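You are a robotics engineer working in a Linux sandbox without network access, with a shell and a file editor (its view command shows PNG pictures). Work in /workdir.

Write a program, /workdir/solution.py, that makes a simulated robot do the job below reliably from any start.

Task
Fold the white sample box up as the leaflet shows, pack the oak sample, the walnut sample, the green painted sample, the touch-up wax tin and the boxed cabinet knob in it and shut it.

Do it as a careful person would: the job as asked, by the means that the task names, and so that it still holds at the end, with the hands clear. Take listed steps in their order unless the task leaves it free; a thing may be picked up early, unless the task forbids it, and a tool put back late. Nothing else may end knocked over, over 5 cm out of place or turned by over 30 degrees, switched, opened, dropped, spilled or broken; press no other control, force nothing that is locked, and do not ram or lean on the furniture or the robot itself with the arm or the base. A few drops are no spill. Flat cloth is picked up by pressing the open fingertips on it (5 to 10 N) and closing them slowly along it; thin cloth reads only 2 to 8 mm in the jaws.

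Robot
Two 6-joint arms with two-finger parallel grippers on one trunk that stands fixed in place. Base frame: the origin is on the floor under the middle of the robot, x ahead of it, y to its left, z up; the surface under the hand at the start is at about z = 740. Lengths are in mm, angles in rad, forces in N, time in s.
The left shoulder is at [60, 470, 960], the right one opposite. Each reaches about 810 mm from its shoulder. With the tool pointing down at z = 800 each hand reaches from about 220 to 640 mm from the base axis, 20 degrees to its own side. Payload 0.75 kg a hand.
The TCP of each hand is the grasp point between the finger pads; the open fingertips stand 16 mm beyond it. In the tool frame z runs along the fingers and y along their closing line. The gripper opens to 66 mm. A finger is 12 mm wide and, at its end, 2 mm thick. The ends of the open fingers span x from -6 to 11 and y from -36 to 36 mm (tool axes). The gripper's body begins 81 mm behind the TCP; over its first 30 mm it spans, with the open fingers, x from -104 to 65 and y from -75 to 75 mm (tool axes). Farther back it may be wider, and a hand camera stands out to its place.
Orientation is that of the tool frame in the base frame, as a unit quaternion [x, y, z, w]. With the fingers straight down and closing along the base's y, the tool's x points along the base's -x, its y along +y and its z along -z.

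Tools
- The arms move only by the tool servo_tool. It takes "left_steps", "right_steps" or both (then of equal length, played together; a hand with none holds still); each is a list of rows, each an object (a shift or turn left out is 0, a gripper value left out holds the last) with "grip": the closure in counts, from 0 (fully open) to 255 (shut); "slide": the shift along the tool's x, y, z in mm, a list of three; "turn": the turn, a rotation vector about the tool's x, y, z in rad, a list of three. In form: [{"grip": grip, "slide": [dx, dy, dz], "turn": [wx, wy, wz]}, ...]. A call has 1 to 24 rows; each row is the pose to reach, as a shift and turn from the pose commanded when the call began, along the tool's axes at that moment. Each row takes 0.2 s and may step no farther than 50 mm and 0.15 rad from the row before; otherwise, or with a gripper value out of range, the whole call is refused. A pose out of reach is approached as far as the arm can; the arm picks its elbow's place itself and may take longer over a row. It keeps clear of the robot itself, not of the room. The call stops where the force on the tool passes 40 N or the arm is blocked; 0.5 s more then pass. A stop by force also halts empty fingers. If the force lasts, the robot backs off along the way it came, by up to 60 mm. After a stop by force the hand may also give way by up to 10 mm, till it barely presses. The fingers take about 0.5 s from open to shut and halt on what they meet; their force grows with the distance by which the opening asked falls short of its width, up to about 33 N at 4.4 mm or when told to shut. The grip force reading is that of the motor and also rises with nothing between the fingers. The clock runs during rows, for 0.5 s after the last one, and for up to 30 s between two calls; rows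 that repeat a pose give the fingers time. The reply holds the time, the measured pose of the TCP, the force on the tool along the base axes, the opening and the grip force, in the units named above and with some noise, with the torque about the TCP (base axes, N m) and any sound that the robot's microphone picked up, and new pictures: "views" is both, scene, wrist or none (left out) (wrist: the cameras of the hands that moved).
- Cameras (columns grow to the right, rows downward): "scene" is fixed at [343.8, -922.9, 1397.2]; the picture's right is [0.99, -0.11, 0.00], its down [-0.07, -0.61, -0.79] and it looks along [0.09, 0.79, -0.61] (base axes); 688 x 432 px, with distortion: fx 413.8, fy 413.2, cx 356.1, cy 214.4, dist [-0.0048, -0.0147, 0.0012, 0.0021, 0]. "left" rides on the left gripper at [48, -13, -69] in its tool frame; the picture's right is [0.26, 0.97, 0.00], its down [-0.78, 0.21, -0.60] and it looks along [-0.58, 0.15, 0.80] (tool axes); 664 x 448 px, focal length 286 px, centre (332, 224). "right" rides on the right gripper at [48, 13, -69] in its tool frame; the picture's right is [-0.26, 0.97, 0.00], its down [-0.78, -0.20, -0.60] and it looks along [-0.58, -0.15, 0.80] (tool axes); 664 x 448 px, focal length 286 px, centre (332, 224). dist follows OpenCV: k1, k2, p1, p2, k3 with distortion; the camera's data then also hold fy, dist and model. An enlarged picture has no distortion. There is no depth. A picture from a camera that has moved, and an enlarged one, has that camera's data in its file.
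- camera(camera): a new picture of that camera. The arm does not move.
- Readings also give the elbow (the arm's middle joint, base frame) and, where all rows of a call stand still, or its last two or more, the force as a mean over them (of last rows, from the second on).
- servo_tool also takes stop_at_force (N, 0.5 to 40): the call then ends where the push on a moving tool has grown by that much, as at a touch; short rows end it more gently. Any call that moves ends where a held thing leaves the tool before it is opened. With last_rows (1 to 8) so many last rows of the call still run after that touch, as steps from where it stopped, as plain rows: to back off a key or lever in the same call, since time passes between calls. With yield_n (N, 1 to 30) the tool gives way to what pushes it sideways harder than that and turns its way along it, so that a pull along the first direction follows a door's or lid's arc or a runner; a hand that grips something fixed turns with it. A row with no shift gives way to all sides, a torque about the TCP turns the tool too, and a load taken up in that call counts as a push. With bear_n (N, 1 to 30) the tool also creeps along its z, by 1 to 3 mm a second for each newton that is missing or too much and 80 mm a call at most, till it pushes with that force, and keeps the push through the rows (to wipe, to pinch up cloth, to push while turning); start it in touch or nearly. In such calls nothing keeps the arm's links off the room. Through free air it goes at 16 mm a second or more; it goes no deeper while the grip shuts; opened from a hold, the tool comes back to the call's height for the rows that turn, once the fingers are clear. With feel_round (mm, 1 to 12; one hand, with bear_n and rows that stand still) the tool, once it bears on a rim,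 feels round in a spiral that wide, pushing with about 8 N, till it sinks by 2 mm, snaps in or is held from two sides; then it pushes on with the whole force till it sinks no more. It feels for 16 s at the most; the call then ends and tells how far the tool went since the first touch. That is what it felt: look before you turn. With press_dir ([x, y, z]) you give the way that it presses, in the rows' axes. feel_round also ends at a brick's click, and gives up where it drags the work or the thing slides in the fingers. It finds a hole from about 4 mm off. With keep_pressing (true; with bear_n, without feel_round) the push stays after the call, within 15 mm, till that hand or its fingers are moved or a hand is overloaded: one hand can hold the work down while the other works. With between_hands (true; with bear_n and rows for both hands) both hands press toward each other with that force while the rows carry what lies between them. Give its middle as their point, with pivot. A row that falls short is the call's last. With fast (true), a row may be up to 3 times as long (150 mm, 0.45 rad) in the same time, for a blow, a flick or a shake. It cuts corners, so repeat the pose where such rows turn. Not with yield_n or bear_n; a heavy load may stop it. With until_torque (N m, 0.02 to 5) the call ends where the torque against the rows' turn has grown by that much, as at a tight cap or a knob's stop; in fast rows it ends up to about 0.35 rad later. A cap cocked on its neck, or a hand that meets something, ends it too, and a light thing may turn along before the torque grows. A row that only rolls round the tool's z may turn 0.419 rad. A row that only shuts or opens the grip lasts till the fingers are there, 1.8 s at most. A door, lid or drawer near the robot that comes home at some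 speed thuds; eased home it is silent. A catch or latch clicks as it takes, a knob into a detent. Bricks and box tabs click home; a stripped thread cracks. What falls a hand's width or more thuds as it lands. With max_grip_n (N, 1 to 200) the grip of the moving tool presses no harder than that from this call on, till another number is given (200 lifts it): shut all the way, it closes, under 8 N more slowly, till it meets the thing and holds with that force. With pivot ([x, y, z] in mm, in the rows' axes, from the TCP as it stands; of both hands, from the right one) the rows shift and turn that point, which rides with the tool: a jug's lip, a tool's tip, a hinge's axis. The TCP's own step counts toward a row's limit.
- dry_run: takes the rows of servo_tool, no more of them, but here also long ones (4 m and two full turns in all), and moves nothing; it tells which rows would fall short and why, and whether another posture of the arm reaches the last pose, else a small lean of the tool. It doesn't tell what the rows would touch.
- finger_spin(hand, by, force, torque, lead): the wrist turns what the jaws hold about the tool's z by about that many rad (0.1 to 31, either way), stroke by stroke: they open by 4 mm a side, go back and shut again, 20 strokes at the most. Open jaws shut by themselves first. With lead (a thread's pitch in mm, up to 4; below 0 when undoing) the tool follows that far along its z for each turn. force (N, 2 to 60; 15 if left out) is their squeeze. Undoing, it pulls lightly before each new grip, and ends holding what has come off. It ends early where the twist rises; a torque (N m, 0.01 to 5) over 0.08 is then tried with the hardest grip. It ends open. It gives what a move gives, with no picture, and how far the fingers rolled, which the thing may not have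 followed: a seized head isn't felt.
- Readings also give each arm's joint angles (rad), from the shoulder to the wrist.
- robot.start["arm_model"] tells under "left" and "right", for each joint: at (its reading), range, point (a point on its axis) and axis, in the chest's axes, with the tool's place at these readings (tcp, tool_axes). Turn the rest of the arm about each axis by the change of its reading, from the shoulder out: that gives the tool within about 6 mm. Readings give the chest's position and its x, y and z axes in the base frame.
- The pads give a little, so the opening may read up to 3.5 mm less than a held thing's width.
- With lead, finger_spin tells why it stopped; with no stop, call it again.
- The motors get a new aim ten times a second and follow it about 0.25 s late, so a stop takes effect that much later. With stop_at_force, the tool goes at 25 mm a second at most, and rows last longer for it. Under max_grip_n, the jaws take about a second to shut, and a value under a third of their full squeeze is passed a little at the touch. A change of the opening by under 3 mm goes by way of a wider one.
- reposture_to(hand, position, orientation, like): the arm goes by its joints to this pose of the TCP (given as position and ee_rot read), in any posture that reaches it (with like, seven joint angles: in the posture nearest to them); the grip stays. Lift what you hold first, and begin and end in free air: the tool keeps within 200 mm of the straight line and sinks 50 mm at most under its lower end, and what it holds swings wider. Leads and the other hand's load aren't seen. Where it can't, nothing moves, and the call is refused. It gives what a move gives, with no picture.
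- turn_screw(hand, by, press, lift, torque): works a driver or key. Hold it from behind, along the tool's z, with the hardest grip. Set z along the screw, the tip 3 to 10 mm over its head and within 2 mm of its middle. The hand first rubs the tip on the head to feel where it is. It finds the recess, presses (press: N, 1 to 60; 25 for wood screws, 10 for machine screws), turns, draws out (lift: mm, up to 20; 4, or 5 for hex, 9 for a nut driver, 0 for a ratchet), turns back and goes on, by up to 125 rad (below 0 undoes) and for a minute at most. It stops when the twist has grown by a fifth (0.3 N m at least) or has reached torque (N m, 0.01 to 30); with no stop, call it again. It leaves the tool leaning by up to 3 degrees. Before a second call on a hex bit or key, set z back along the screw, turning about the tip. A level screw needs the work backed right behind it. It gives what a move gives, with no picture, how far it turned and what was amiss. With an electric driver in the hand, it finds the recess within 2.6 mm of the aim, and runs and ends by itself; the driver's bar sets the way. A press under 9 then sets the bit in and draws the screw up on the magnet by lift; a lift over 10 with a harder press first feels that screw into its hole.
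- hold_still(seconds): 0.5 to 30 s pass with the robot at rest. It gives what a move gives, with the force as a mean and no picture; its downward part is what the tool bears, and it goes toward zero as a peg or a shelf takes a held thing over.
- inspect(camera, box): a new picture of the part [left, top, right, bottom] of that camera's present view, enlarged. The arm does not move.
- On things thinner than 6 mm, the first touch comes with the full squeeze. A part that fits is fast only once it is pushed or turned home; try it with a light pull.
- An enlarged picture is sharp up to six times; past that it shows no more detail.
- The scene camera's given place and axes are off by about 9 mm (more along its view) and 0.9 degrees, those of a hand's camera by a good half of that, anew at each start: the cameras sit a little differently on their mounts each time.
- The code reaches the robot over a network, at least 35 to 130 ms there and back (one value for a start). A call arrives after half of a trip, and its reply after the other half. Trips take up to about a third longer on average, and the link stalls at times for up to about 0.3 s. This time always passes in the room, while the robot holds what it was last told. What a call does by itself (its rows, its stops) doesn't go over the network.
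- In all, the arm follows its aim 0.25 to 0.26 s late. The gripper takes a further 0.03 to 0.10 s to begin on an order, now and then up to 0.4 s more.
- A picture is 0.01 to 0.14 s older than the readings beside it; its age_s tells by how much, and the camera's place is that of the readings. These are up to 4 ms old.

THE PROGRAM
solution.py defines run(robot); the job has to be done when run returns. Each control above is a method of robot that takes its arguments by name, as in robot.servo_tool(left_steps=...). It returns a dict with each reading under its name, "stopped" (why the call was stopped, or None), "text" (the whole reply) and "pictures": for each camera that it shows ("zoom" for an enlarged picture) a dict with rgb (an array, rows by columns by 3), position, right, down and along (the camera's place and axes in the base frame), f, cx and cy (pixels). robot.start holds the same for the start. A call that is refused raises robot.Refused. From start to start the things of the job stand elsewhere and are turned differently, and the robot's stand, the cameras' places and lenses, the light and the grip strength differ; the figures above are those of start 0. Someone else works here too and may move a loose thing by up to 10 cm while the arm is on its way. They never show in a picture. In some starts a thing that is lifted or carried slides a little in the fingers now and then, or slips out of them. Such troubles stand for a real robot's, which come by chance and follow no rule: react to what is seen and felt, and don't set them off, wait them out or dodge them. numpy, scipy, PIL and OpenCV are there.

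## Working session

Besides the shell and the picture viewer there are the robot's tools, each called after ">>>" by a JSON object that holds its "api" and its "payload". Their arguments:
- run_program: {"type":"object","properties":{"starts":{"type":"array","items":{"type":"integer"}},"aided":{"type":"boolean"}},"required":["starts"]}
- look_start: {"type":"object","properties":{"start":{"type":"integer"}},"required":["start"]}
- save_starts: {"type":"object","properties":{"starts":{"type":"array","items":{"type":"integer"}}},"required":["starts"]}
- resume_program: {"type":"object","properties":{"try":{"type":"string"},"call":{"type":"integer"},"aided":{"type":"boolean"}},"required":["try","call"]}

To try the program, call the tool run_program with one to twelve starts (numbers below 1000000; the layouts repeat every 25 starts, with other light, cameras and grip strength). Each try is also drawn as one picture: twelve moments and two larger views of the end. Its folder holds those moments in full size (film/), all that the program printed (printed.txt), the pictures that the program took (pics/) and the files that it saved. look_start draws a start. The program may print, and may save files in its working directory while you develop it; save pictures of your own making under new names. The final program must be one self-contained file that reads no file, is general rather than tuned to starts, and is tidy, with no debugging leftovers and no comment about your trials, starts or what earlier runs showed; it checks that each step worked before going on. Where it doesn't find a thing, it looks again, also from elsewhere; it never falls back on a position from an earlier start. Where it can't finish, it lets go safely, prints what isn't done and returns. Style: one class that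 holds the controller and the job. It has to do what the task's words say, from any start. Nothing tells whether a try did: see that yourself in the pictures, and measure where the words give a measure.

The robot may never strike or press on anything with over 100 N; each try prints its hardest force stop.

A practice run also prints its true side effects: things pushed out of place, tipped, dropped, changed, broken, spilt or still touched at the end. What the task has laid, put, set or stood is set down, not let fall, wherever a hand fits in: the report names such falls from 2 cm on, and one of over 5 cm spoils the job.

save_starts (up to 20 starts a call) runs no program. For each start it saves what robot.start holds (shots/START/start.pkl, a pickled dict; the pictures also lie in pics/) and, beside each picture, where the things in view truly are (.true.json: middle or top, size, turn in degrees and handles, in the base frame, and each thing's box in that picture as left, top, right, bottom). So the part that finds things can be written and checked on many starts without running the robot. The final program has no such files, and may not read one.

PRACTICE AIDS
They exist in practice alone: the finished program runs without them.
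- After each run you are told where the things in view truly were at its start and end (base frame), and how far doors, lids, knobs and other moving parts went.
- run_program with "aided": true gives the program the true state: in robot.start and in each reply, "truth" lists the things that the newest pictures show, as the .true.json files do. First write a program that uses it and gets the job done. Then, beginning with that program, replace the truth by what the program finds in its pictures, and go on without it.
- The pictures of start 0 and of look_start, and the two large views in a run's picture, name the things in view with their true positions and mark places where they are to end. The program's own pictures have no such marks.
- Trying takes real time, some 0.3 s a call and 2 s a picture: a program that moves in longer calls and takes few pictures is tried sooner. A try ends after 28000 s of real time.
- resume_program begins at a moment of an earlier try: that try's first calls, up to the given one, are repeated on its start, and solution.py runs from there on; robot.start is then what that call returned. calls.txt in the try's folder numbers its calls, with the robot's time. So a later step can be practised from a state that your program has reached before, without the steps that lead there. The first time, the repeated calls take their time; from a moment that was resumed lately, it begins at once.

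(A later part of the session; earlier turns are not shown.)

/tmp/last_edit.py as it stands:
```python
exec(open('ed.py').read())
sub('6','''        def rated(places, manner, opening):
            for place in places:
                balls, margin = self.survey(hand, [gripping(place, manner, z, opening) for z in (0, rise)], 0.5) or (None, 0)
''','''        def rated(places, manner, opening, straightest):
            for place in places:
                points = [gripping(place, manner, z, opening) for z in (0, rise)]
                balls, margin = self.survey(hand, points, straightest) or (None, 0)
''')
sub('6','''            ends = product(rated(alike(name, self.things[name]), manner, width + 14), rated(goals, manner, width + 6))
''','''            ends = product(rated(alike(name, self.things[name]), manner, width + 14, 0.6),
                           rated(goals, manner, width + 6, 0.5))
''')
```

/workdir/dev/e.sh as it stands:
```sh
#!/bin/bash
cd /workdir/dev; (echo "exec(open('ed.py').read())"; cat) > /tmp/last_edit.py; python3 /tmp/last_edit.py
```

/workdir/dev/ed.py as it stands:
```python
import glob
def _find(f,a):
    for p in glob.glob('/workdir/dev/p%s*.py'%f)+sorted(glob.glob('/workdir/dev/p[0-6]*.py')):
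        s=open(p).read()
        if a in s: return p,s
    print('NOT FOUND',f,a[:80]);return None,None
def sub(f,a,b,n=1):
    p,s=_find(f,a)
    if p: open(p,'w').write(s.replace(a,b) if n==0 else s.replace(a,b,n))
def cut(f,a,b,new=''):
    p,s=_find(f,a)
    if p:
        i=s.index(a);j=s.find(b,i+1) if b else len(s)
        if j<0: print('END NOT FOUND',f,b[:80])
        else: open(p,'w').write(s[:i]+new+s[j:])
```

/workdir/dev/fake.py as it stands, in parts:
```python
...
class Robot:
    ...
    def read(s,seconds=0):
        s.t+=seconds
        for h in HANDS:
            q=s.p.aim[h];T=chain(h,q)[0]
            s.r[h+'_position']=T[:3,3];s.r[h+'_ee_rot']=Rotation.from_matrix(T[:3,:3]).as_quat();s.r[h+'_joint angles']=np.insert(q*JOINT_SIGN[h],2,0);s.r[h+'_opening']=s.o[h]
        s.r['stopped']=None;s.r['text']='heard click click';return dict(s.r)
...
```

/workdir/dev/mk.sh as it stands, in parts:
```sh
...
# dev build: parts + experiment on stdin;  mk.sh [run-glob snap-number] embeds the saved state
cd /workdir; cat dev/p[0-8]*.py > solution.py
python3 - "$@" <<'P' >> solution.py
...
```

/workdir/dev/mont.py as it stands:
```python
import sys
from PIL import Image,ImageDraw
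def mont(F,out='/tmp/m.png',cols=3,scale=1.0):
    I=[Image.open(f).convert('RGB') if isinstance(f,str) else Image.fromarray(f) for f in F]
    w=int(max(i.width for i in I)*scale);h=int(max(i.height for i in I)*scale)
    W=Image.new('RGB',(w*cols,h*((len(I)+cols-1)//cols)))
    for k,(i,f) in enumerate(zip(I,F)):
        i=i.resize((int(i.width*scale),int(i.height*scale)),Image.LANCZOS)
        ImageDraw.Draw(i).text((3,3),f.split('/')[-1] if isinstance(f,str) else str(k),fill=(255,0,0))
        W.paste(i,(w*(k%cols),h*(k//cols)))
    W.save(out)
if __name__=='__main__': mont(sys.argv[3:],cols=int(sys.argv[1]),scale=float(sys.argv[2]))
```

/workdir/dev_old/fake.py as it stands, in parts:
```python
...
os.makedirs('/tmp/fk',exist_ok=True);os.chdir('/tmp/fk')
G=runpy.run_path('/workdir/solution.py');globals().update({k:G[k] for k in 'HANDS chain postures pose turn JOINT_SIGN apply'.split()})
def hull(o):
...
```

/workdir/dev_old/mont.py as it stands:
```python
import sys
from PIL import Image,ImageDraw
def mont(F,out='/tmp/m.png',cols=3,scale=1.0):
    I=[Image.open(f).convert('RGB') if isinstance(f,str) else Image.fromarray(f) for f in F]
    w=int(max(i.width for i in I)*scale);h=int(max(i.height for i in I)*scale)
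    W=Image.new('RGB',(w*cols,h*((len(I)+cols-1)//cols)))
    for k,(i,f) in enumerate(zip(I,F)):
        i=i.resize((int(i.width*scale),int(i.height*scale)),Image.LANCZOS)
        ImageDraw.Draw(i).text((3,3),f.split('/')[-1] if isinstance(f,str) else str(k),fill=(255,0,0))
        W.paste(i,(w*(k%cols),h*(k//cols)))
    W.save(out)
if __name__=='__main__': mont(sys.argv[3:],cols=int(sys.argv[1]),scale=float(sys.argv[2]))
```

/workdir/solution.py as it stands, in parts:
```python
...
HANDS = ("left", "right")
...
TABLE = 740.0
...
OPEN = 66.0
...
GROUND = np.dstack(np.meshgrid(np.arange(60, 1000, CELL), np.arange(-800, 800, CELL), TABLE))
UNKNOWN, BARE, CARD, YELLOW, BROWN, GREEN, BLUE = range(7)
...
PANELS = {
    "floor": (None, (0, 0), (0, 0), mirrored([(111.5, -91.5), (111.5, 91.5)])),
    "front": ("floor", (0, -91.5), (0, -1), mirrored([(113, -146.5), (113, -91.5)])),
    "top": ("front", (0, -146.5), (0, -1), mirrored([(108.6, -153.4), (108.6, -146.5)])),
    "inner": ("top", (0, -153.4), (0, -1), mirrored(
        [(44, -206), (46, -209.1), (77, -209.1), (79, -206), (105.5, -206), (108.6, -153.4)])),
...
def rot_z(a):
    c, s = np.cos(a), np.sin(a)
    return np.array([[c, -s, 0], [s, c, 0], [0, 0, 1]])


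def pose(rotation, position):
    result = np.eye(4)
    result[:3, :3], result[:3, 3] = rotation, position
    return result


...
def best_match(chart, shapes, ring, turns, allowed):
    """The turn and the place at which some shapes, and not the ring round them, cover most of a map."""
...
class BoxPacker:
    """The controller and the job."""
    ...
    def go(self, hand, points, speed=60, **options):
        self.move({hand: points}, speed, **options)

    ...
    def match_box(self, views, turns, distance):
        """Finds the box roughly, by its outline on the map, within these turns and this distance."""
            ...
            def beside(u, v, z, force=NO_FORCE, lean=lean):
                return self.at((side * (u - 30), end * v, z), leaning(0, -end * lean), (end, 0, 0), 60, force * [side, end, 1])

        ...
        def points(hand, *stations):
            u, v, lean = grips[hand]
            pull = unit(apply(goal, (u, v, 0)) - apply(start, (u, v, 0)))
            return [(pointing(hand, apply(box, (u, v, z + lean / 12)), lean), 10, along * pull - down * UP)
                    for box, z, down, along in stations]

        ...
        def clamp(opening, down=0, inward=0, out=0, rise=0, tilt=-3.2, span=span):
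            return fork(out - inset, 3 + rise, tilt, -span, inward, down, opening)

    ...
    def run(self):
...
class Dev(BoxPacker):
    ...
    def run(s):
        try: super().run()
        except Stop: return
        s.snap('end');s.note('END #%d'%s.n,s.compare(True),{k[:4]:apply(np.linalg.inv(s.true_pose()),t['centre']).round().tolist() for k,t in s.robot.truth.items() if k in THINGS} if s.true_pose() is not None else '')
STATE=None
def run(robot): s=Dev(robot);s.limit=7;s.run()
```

```bash
cd /workdir/dev; mkdir -p ../dev_old/b101; cp p*.py ../dev_old/b101; ./e.sh <<'E'
cut('3','    def match_box(self','','')
sub('4','''        options = []
        for way in (1, -1):
            self.box, self.errors = pose(np.diag([1.0, way, 1]), [400, 0, TABLE]), {h: np.zeros(18) for h in HANDS}
            self.match_box(views, np.radians(np.arange(-90, 90, 4)), 260)
''','''        near, options = np.linalg.norm(GROUND - [400, 0, TABLE], axis=2) < 260, []
        for way in (1, -1):
            self.errors = {hand: np.zeros(18) for hand in HANDS}
            chart = sum(np.float32(kinds == CARD) - (kinds == BARE) for kinds in map(self.from_above, views))
            shapes = [np.multiply(panel[3], [1, way]) for panel in PANELS.values()]
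            angle, place = best_match(np.sign(chart), shapes, 30, np.radians(np.arange(-90, 90, 4)), near)
            self.box = pose(rot_z(angle) @ np.diag([1.0, way, 1]), place)
''')
sub('0','''MIRROR = {"left": np.array([-1.0, 1, 1, -1, 1, -1]), "right": np.ones(6)}
''','')
sub('0','JOINT_SIGN = ','MIRROR = ')
sub('0','# Arm: shoulders, signs of the joint readings, ranges,','# Arms: shoulders, the joints that count the other way on the left, ranges,')
sub('1','JOINT_SIGN','MIRROR')
sub('6','''        except Unfinished as trouble:
            print(f"Stopped, as {trouble}. Not done''','''        except (Unfinished, ValueError, cv2.error, self.robot.Refused) as trouble:
            print(f"Stopped: {trouble}. Not done''')
E
cat > final.sh <<'E'
#!/bin/bash
cd /workdir; (cat dev/p[0-6]*.py; printf '\n\ndef run(robot):\n    BoxPacker(robot).run()\n') | python3 -c "
import sys,re
s=sys.stdin.read()
s=re.sub(r'\n{3,}(?=    )','\n\n',s);s=re.sub(r'\n+(?=def |class )','\n\n\n',s);s=re.sub(r'\n+(?=    # -----)','\n\n',s)
open('solution.py','w').write(s)"
python3 - <<'P'
import ast,re,collections
s=open('/workdir/solution.py').read();t=ast.parse(s)
c=collections.Counter(re.findall(r'\w+',s))
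print('lines',s.count('\n'),'longest',sorted(len(l) for l in s.splitlines())[-8:])
print('once',[n.name for n in ast.walk(t) if isinstance(n,ast.FunctionDef) and c[n.name]<2],[k for k in c if k.isupper() and c[k]<2])
for f in ast.walk(t):
    if isinstance(f,ast.FunctionDef):
        st={n.id for n in ast.walk(f) if isinstance(n,ast.Name) and isinstance(n.ctx,ast.Store)}|{a.arg for a in f.args.args};ld={n.id for n in ast.walk(f) if isinstance(n,ast.Name) and isinstance(n.ctx,ast.Load)}
        if st-ld-{'_'}: print(f.name,st-ld-{'_'})
P
E
chmod +x final.sh; ./final.sh; awk 'length>130{print FILENAME": "FNR": "$0}' ../solution.py; grep -c JOINT_SIGN *.py | grep -v :0; grep -B8 -A8 STOP ../runs/101_start65/notes.txt | sed 's/a move ended.*measured one//' | cut -c1-200
```

```text
lines 1784 longest [129, 130, 130, 131, 132, 133, 135, 161]
once ['__init__'] ['N', 'INTER_LINEAR', 'MORPH_CLOSE', 'RETR_EXTERNAL', 'CHAIN_APPROX_SIMPLE', 'DIST_L2', 'BORDER_CONSTANT']
../solution.py: 1097:             points = points[:3] + [wall(-40, 35, -10, 34), wall(-40, 70, -10, 34), wall(90, 122), wall(2, 20, 0, 10), wall(2, 36, -60, 48), wall(66, 9, -52, 52),
../solution.py: 1256:             self.go(hand, [clamp(span, out=5), *[clamp(span, 3, 0, 5)] * 2, clamp(span, 3, 2.5, 1), *[clamp(span, 3, 4.5, -1)] * 2,
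../solution.py: 1262:                     + [clamp(OPEN, rise=3, tilt=28, span=OPEN)] * 4 + [clamp(OPEN, 0, 0, 3, rise, 0, OPEN) for rise in (12, 65)], 80)
../solution.py: 1312:             self.go(hand, [beside(u, 70, z) for u, z in ((140, 75), (140, 42), (111.5, 42), (111.5, 42), (132, 42), (132, 80))], 80)
../solution.py: 1591:         spot = spots[np.argmax(np.minimum(beside, 4) + np.minimum(walls, 0) / 2 - 0.6 * np.linalg.norm(spots - [u, v], axis=1) ** 0.7)]
fake.py:2
t183   #3 fold_flap box 476 -122 -2.8 err -11.2 -13.0 -5.6 LS8/147 LFE0/-28 LBE0/-28
t192   v15 watch box 489 -117 2.0 err 0.9 -7.6 -1.0 LS84/85 LFE-11/-11 LBE-11/-11 ag 185/194
t192 !! not done
t192 > folding the near side #4
t192   drag to 472 -126 -4
t200   v16 confi box 489 -117 2.2 err 1.1 -7.6 -0.9 ag 137/139
t211   v17 watch box 479 -129 -1.8 err 0.4 -7.1 -0.8 ag 180/188
t220   v18 confi box 479 -129 -1.8 err 0.9 -7.2 -0.8 ag 80/81
t225 STOP  [(array([-30.9,  75.5,   5.1]), [-2.8, 4.3, 2.6]), (array([-36.5, -76.1,  26.3]), [2.3, 1.5, 4.0])]
t225 !! folding the near side 
t225   #5 trouble box 479 -129 -1.8 err 0.4 -6.8 -1.1 LS84/151 LFE-12/-48 LBE-11/-48
t237   v19 watch box 497 -127 1.7 err 0.5 -7.3 -0.7 LS88/88 LBE-8/-21 ag 173/189
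t237 > folding the near side #6
t237   drag to 471 -125 -4
t244   v20 confi box 497 -127 1.8 err 0.7 -7.5 -0.6 ag 137/139
t255   v21 watch box 484 -125 -0.4 err 0.7 -7.2 -0.7 LBE-6/-21 ag 176/190
t255   drag to 462 -125 -6
```

```bash
cd /workdir; python3 -c "import ast;ast.parse(open('solution.py').read());print('ok')"; sed -n '1,48p' runs/101_start65/notes.txt | sed 's/a move ended.*measured one//' | cut -c1-150; d=runs/101_start65; python3 dev/mont.py 3 0.8 $d/s003* $d/s005* $d/s007*
```

```text
ok
t0 > finding the blank #1
t70   v3 get_b oak  522 -509 err [-3.4 -6.  -1. ]; waln 598 -346 err [-2.3 -5.9  4. ]; gree 425 -429 err [-2.1 -4.5 -1.1]; touc 671 423 err [12.3 -6. 
t70 > folding the near side #2
t70 >> setting the walnut sample aside #2
t82   v4 find_ waln 598 -348 err [-2.3 -8.   1.1]
t82   carry waln (0, 0, 0) [ 597.7 -348. ] [ 576. -416.]
t87   v5 carry waln 597 -348 err [-3.  -8.4 -0.6]
t93   v7 held waln iou 0.95 47798 jaws 45.0 tilt 0 dz 6 h 40
t106   v8 find_ waln 576 -417 err [-2.7 -7.6 -0.1]
t106   drag to 476 -132 -5
t110   v9 confi box 463 -79 12.6 err 1.7 -6.7 -0.6 ag 147/159
t123   v10 watch box 483 -129 0.8 err 1.0 -7.2 -1.0 ag 201/211
t123   v10 watch waln 578 -416 err [-1.5 -7.2 -9. ]
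t123   drag to 472 -124 -4
t131   v11 confi box 483 -129 1.0 err 1.0 -7.5 -0.9 ag 137/140
t142   v12 watch box 476 -123 -2.9 err 1.0 -7.3 -0.7 ag 194/205
t151   v13 confi box 476 -123 -2.9 err 1.1 -7.3 -0.7 ag 91/93
t169   force [15.9 33.3] go pry
t173   v14 pry box 476 -122 -2.8 err 1.3 -7.2 -0.8 ag 67/76
t183   #3 fold_flap box 476 -122 -2.8 err -11.2 -13.0 -5.6 LS8/147 LFE0/-28 LBE0/-28
t192   v15 watch box 489 -117 2.0 err 0.9 -7.6 -1.0 LS84/85 LFE-11/-11 LBE-11/-11 ag 185/194
t192 !! not done
t192 > folding the near side #4
t192   drag to 472 -126 -4
t200   v16 confi box 489 -117 2.2 err 1.1 -7.6 -0.9 ag 137/139
t211   v17 watch box 479 -129 -1.8 err 0.4 -7.1 -0.8 ag 180/188
t220   v18 confi box 479 -129 -1.8 err 0.9 -7.2 -0.8 ag 80/81
t225 STOP  [(array([-30.9,  75.5,   5.1]), [-2.8, 4.3, 2.6]), (array([-36.5, -76.1,  26.3]), [2.3, 1.5, 4.0])]
t225 !! folding the near side 
t225   #5 trouble box 479 -129 -1.8 err 0.4 -6.8 -1.1 LS84/151 LFE-12/-48 LBE-11/-48
t237   v19 watch box 497 -127 1.7 err 0.5 -7.3 -0.7 LS88/88 LBE-8/-21 ag 173/189
t237 > folding the near side #6
t237   drag to 471 -125 -4
t244   v20 confi box 497 -127 1.8 err 0.7 -7.5 -0.6 ag 137/139
t255   v21 watch box 484 -125 -0.4 err 0.7 -7.2 -0.7 LBE-6/-21 ag 176/190
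t255   drag to 462 -125 -6
t263   v22 confi box 484 -125 -0.2 err 0.4 -7.4 -0.5 ag 139/142
t274   v23 watch box 474 -129 -3.7 err 0.7 -7.1 -0.7 LBE-6/-21 ag 170/186
t283   v24 confi box 474 -129 -3.7 err 0.7 -7.1 -0.7 LBE-6/-21 ag 78/81
t294   #7 fold_flap box 474 -129 -3.7 err 0.5 -7.1 -0.7 LS87/161 LFE-21/-73 LBE-6/-78
t303   v25 watch box 475 -130 -3.7 err 0.7 -7.1 -0.8 LS95/95 LFE-41/-40 LBE-43/-43 ag 176/185
t303 > folding the far side #8
t303   drag to 405 -21 1
t309   v26 confi box 475 -130 -3.5 err 0.8 -7.4 -0.6 ag 142/144
t324   v27 watch box 424 -42 -0.2 err 2.2 -6.5 -0.8 ag 170/177
t324   drag to 411 -33 0
t329   v28 confi box 425 -42 -0.1 err 2.4 -6.6 -0.6 ag 144/146
t340   v29 watch box 415 -35 0.3 err 2.5 -6.4 -1.0 ag 166/173
```

View /tmp/m.png

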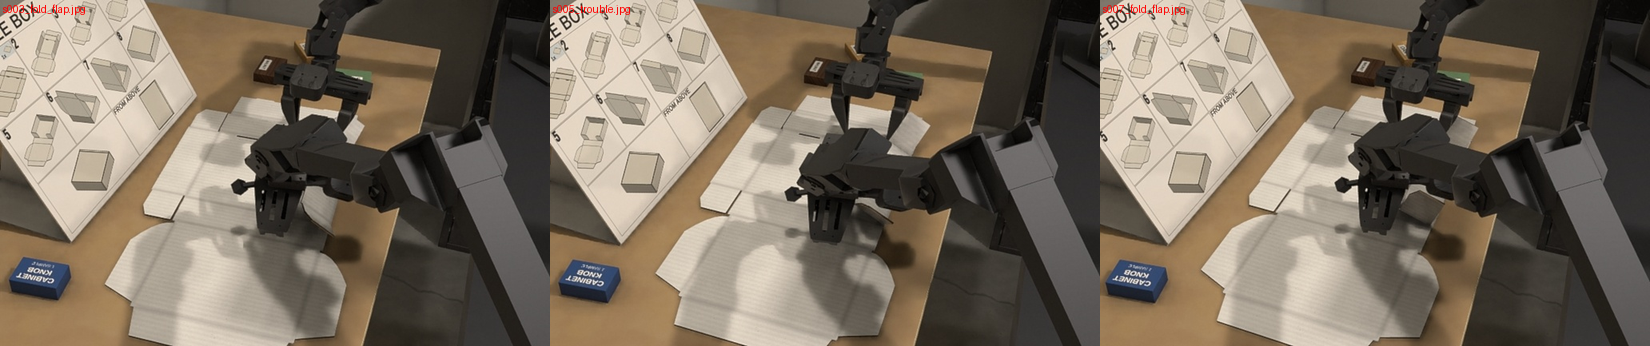

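```bash
cd /workdir/dev; ./e.sh <<'E'
sub('5','''            points = points[:3] + [wall(-40, 35, -10, 34), wall(-40, 70, -10, 34), wall(90, 122), wall(2, 20, 0, 10), wall(2, 36, -60, 48), wall(66, 9, -52, 52),
                                   wall(105, 36, -55, 48)]''','''            points = points[:3] + [wall(-40, 35, -10, 34), wall(-40, 70, -10, 34), wall(90, 122), wall(2, 20, 0, 10),
                                   wall(2, 36, -60, 48), wall(66, 9, -52, 52), wall(105, 36, -55, 48)]''')
sub('5','''clamp(span, 3, 2.5, 1), *[clamp(span, 3, 4.5, -1)] * 2,
                           clamp(span, 10, 3), clamp(span, 17, 2), *[clamp(span - 20, 17, 2)] * 4], 40)''','''clamp(span, 3, 2.5, 1),
                           *[clamp(span, 3, 4.5, -1)] * 2, clamp(span, 10, 3), clamp(span, 17, 2),
                           *[clamp(span - 20, 17, 2)] * 4], 40)''')
sub('5','''span=OPEN)] * 4 + [clamp(OPEN, 0''','''span=OPEN)] * 4
                    + [clamp(OPEN, 0''')
sub('5','''            self.go(hand, [beside(u, 70, z) for u, z in ((140, 75), (140, 42), (111.5, 42), (111.5, 42), (132, 42), (132, 80))], 80)''','''            way = (140, 75), (140, 42), (111.5, 42), (111.5, 42), (132, 42), (132, 80)
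            self.go(hand, [beside(u, 70, z) for u, z in way], 80)''')
sub('6','''        spot = spots[np.argmax(np.minimum(beside, 4) + np.minimum(walls, 0) / 2 - 0.6 * np.linalg.norm(spots - [u, v], axis=1) ** 0.7)]''','''        off_plan = np.linalg.norm(spots - [u, v], axis=1)
        spot = spots[np.argmax(np.minimum(beside, 4) + np.minimum(walls, 0) / 2 - 0.6 * off_plan ** 0.7)]''')
E
./final.sh; cp ../solution.py ../dev_old/final_a.py
```

```text
lines 1788 longest [126, 126, 127, 127, 127, 129, 130, 130]
once ['__init__'] ['N', 'INTER_LINEAR', 'MORPH_CLOSE', 'RETR_EXTERNAL', 'CHAIN_APPROX_SIMPLE', 'DIST_L2', 'BORDER_CONSTANT']
```

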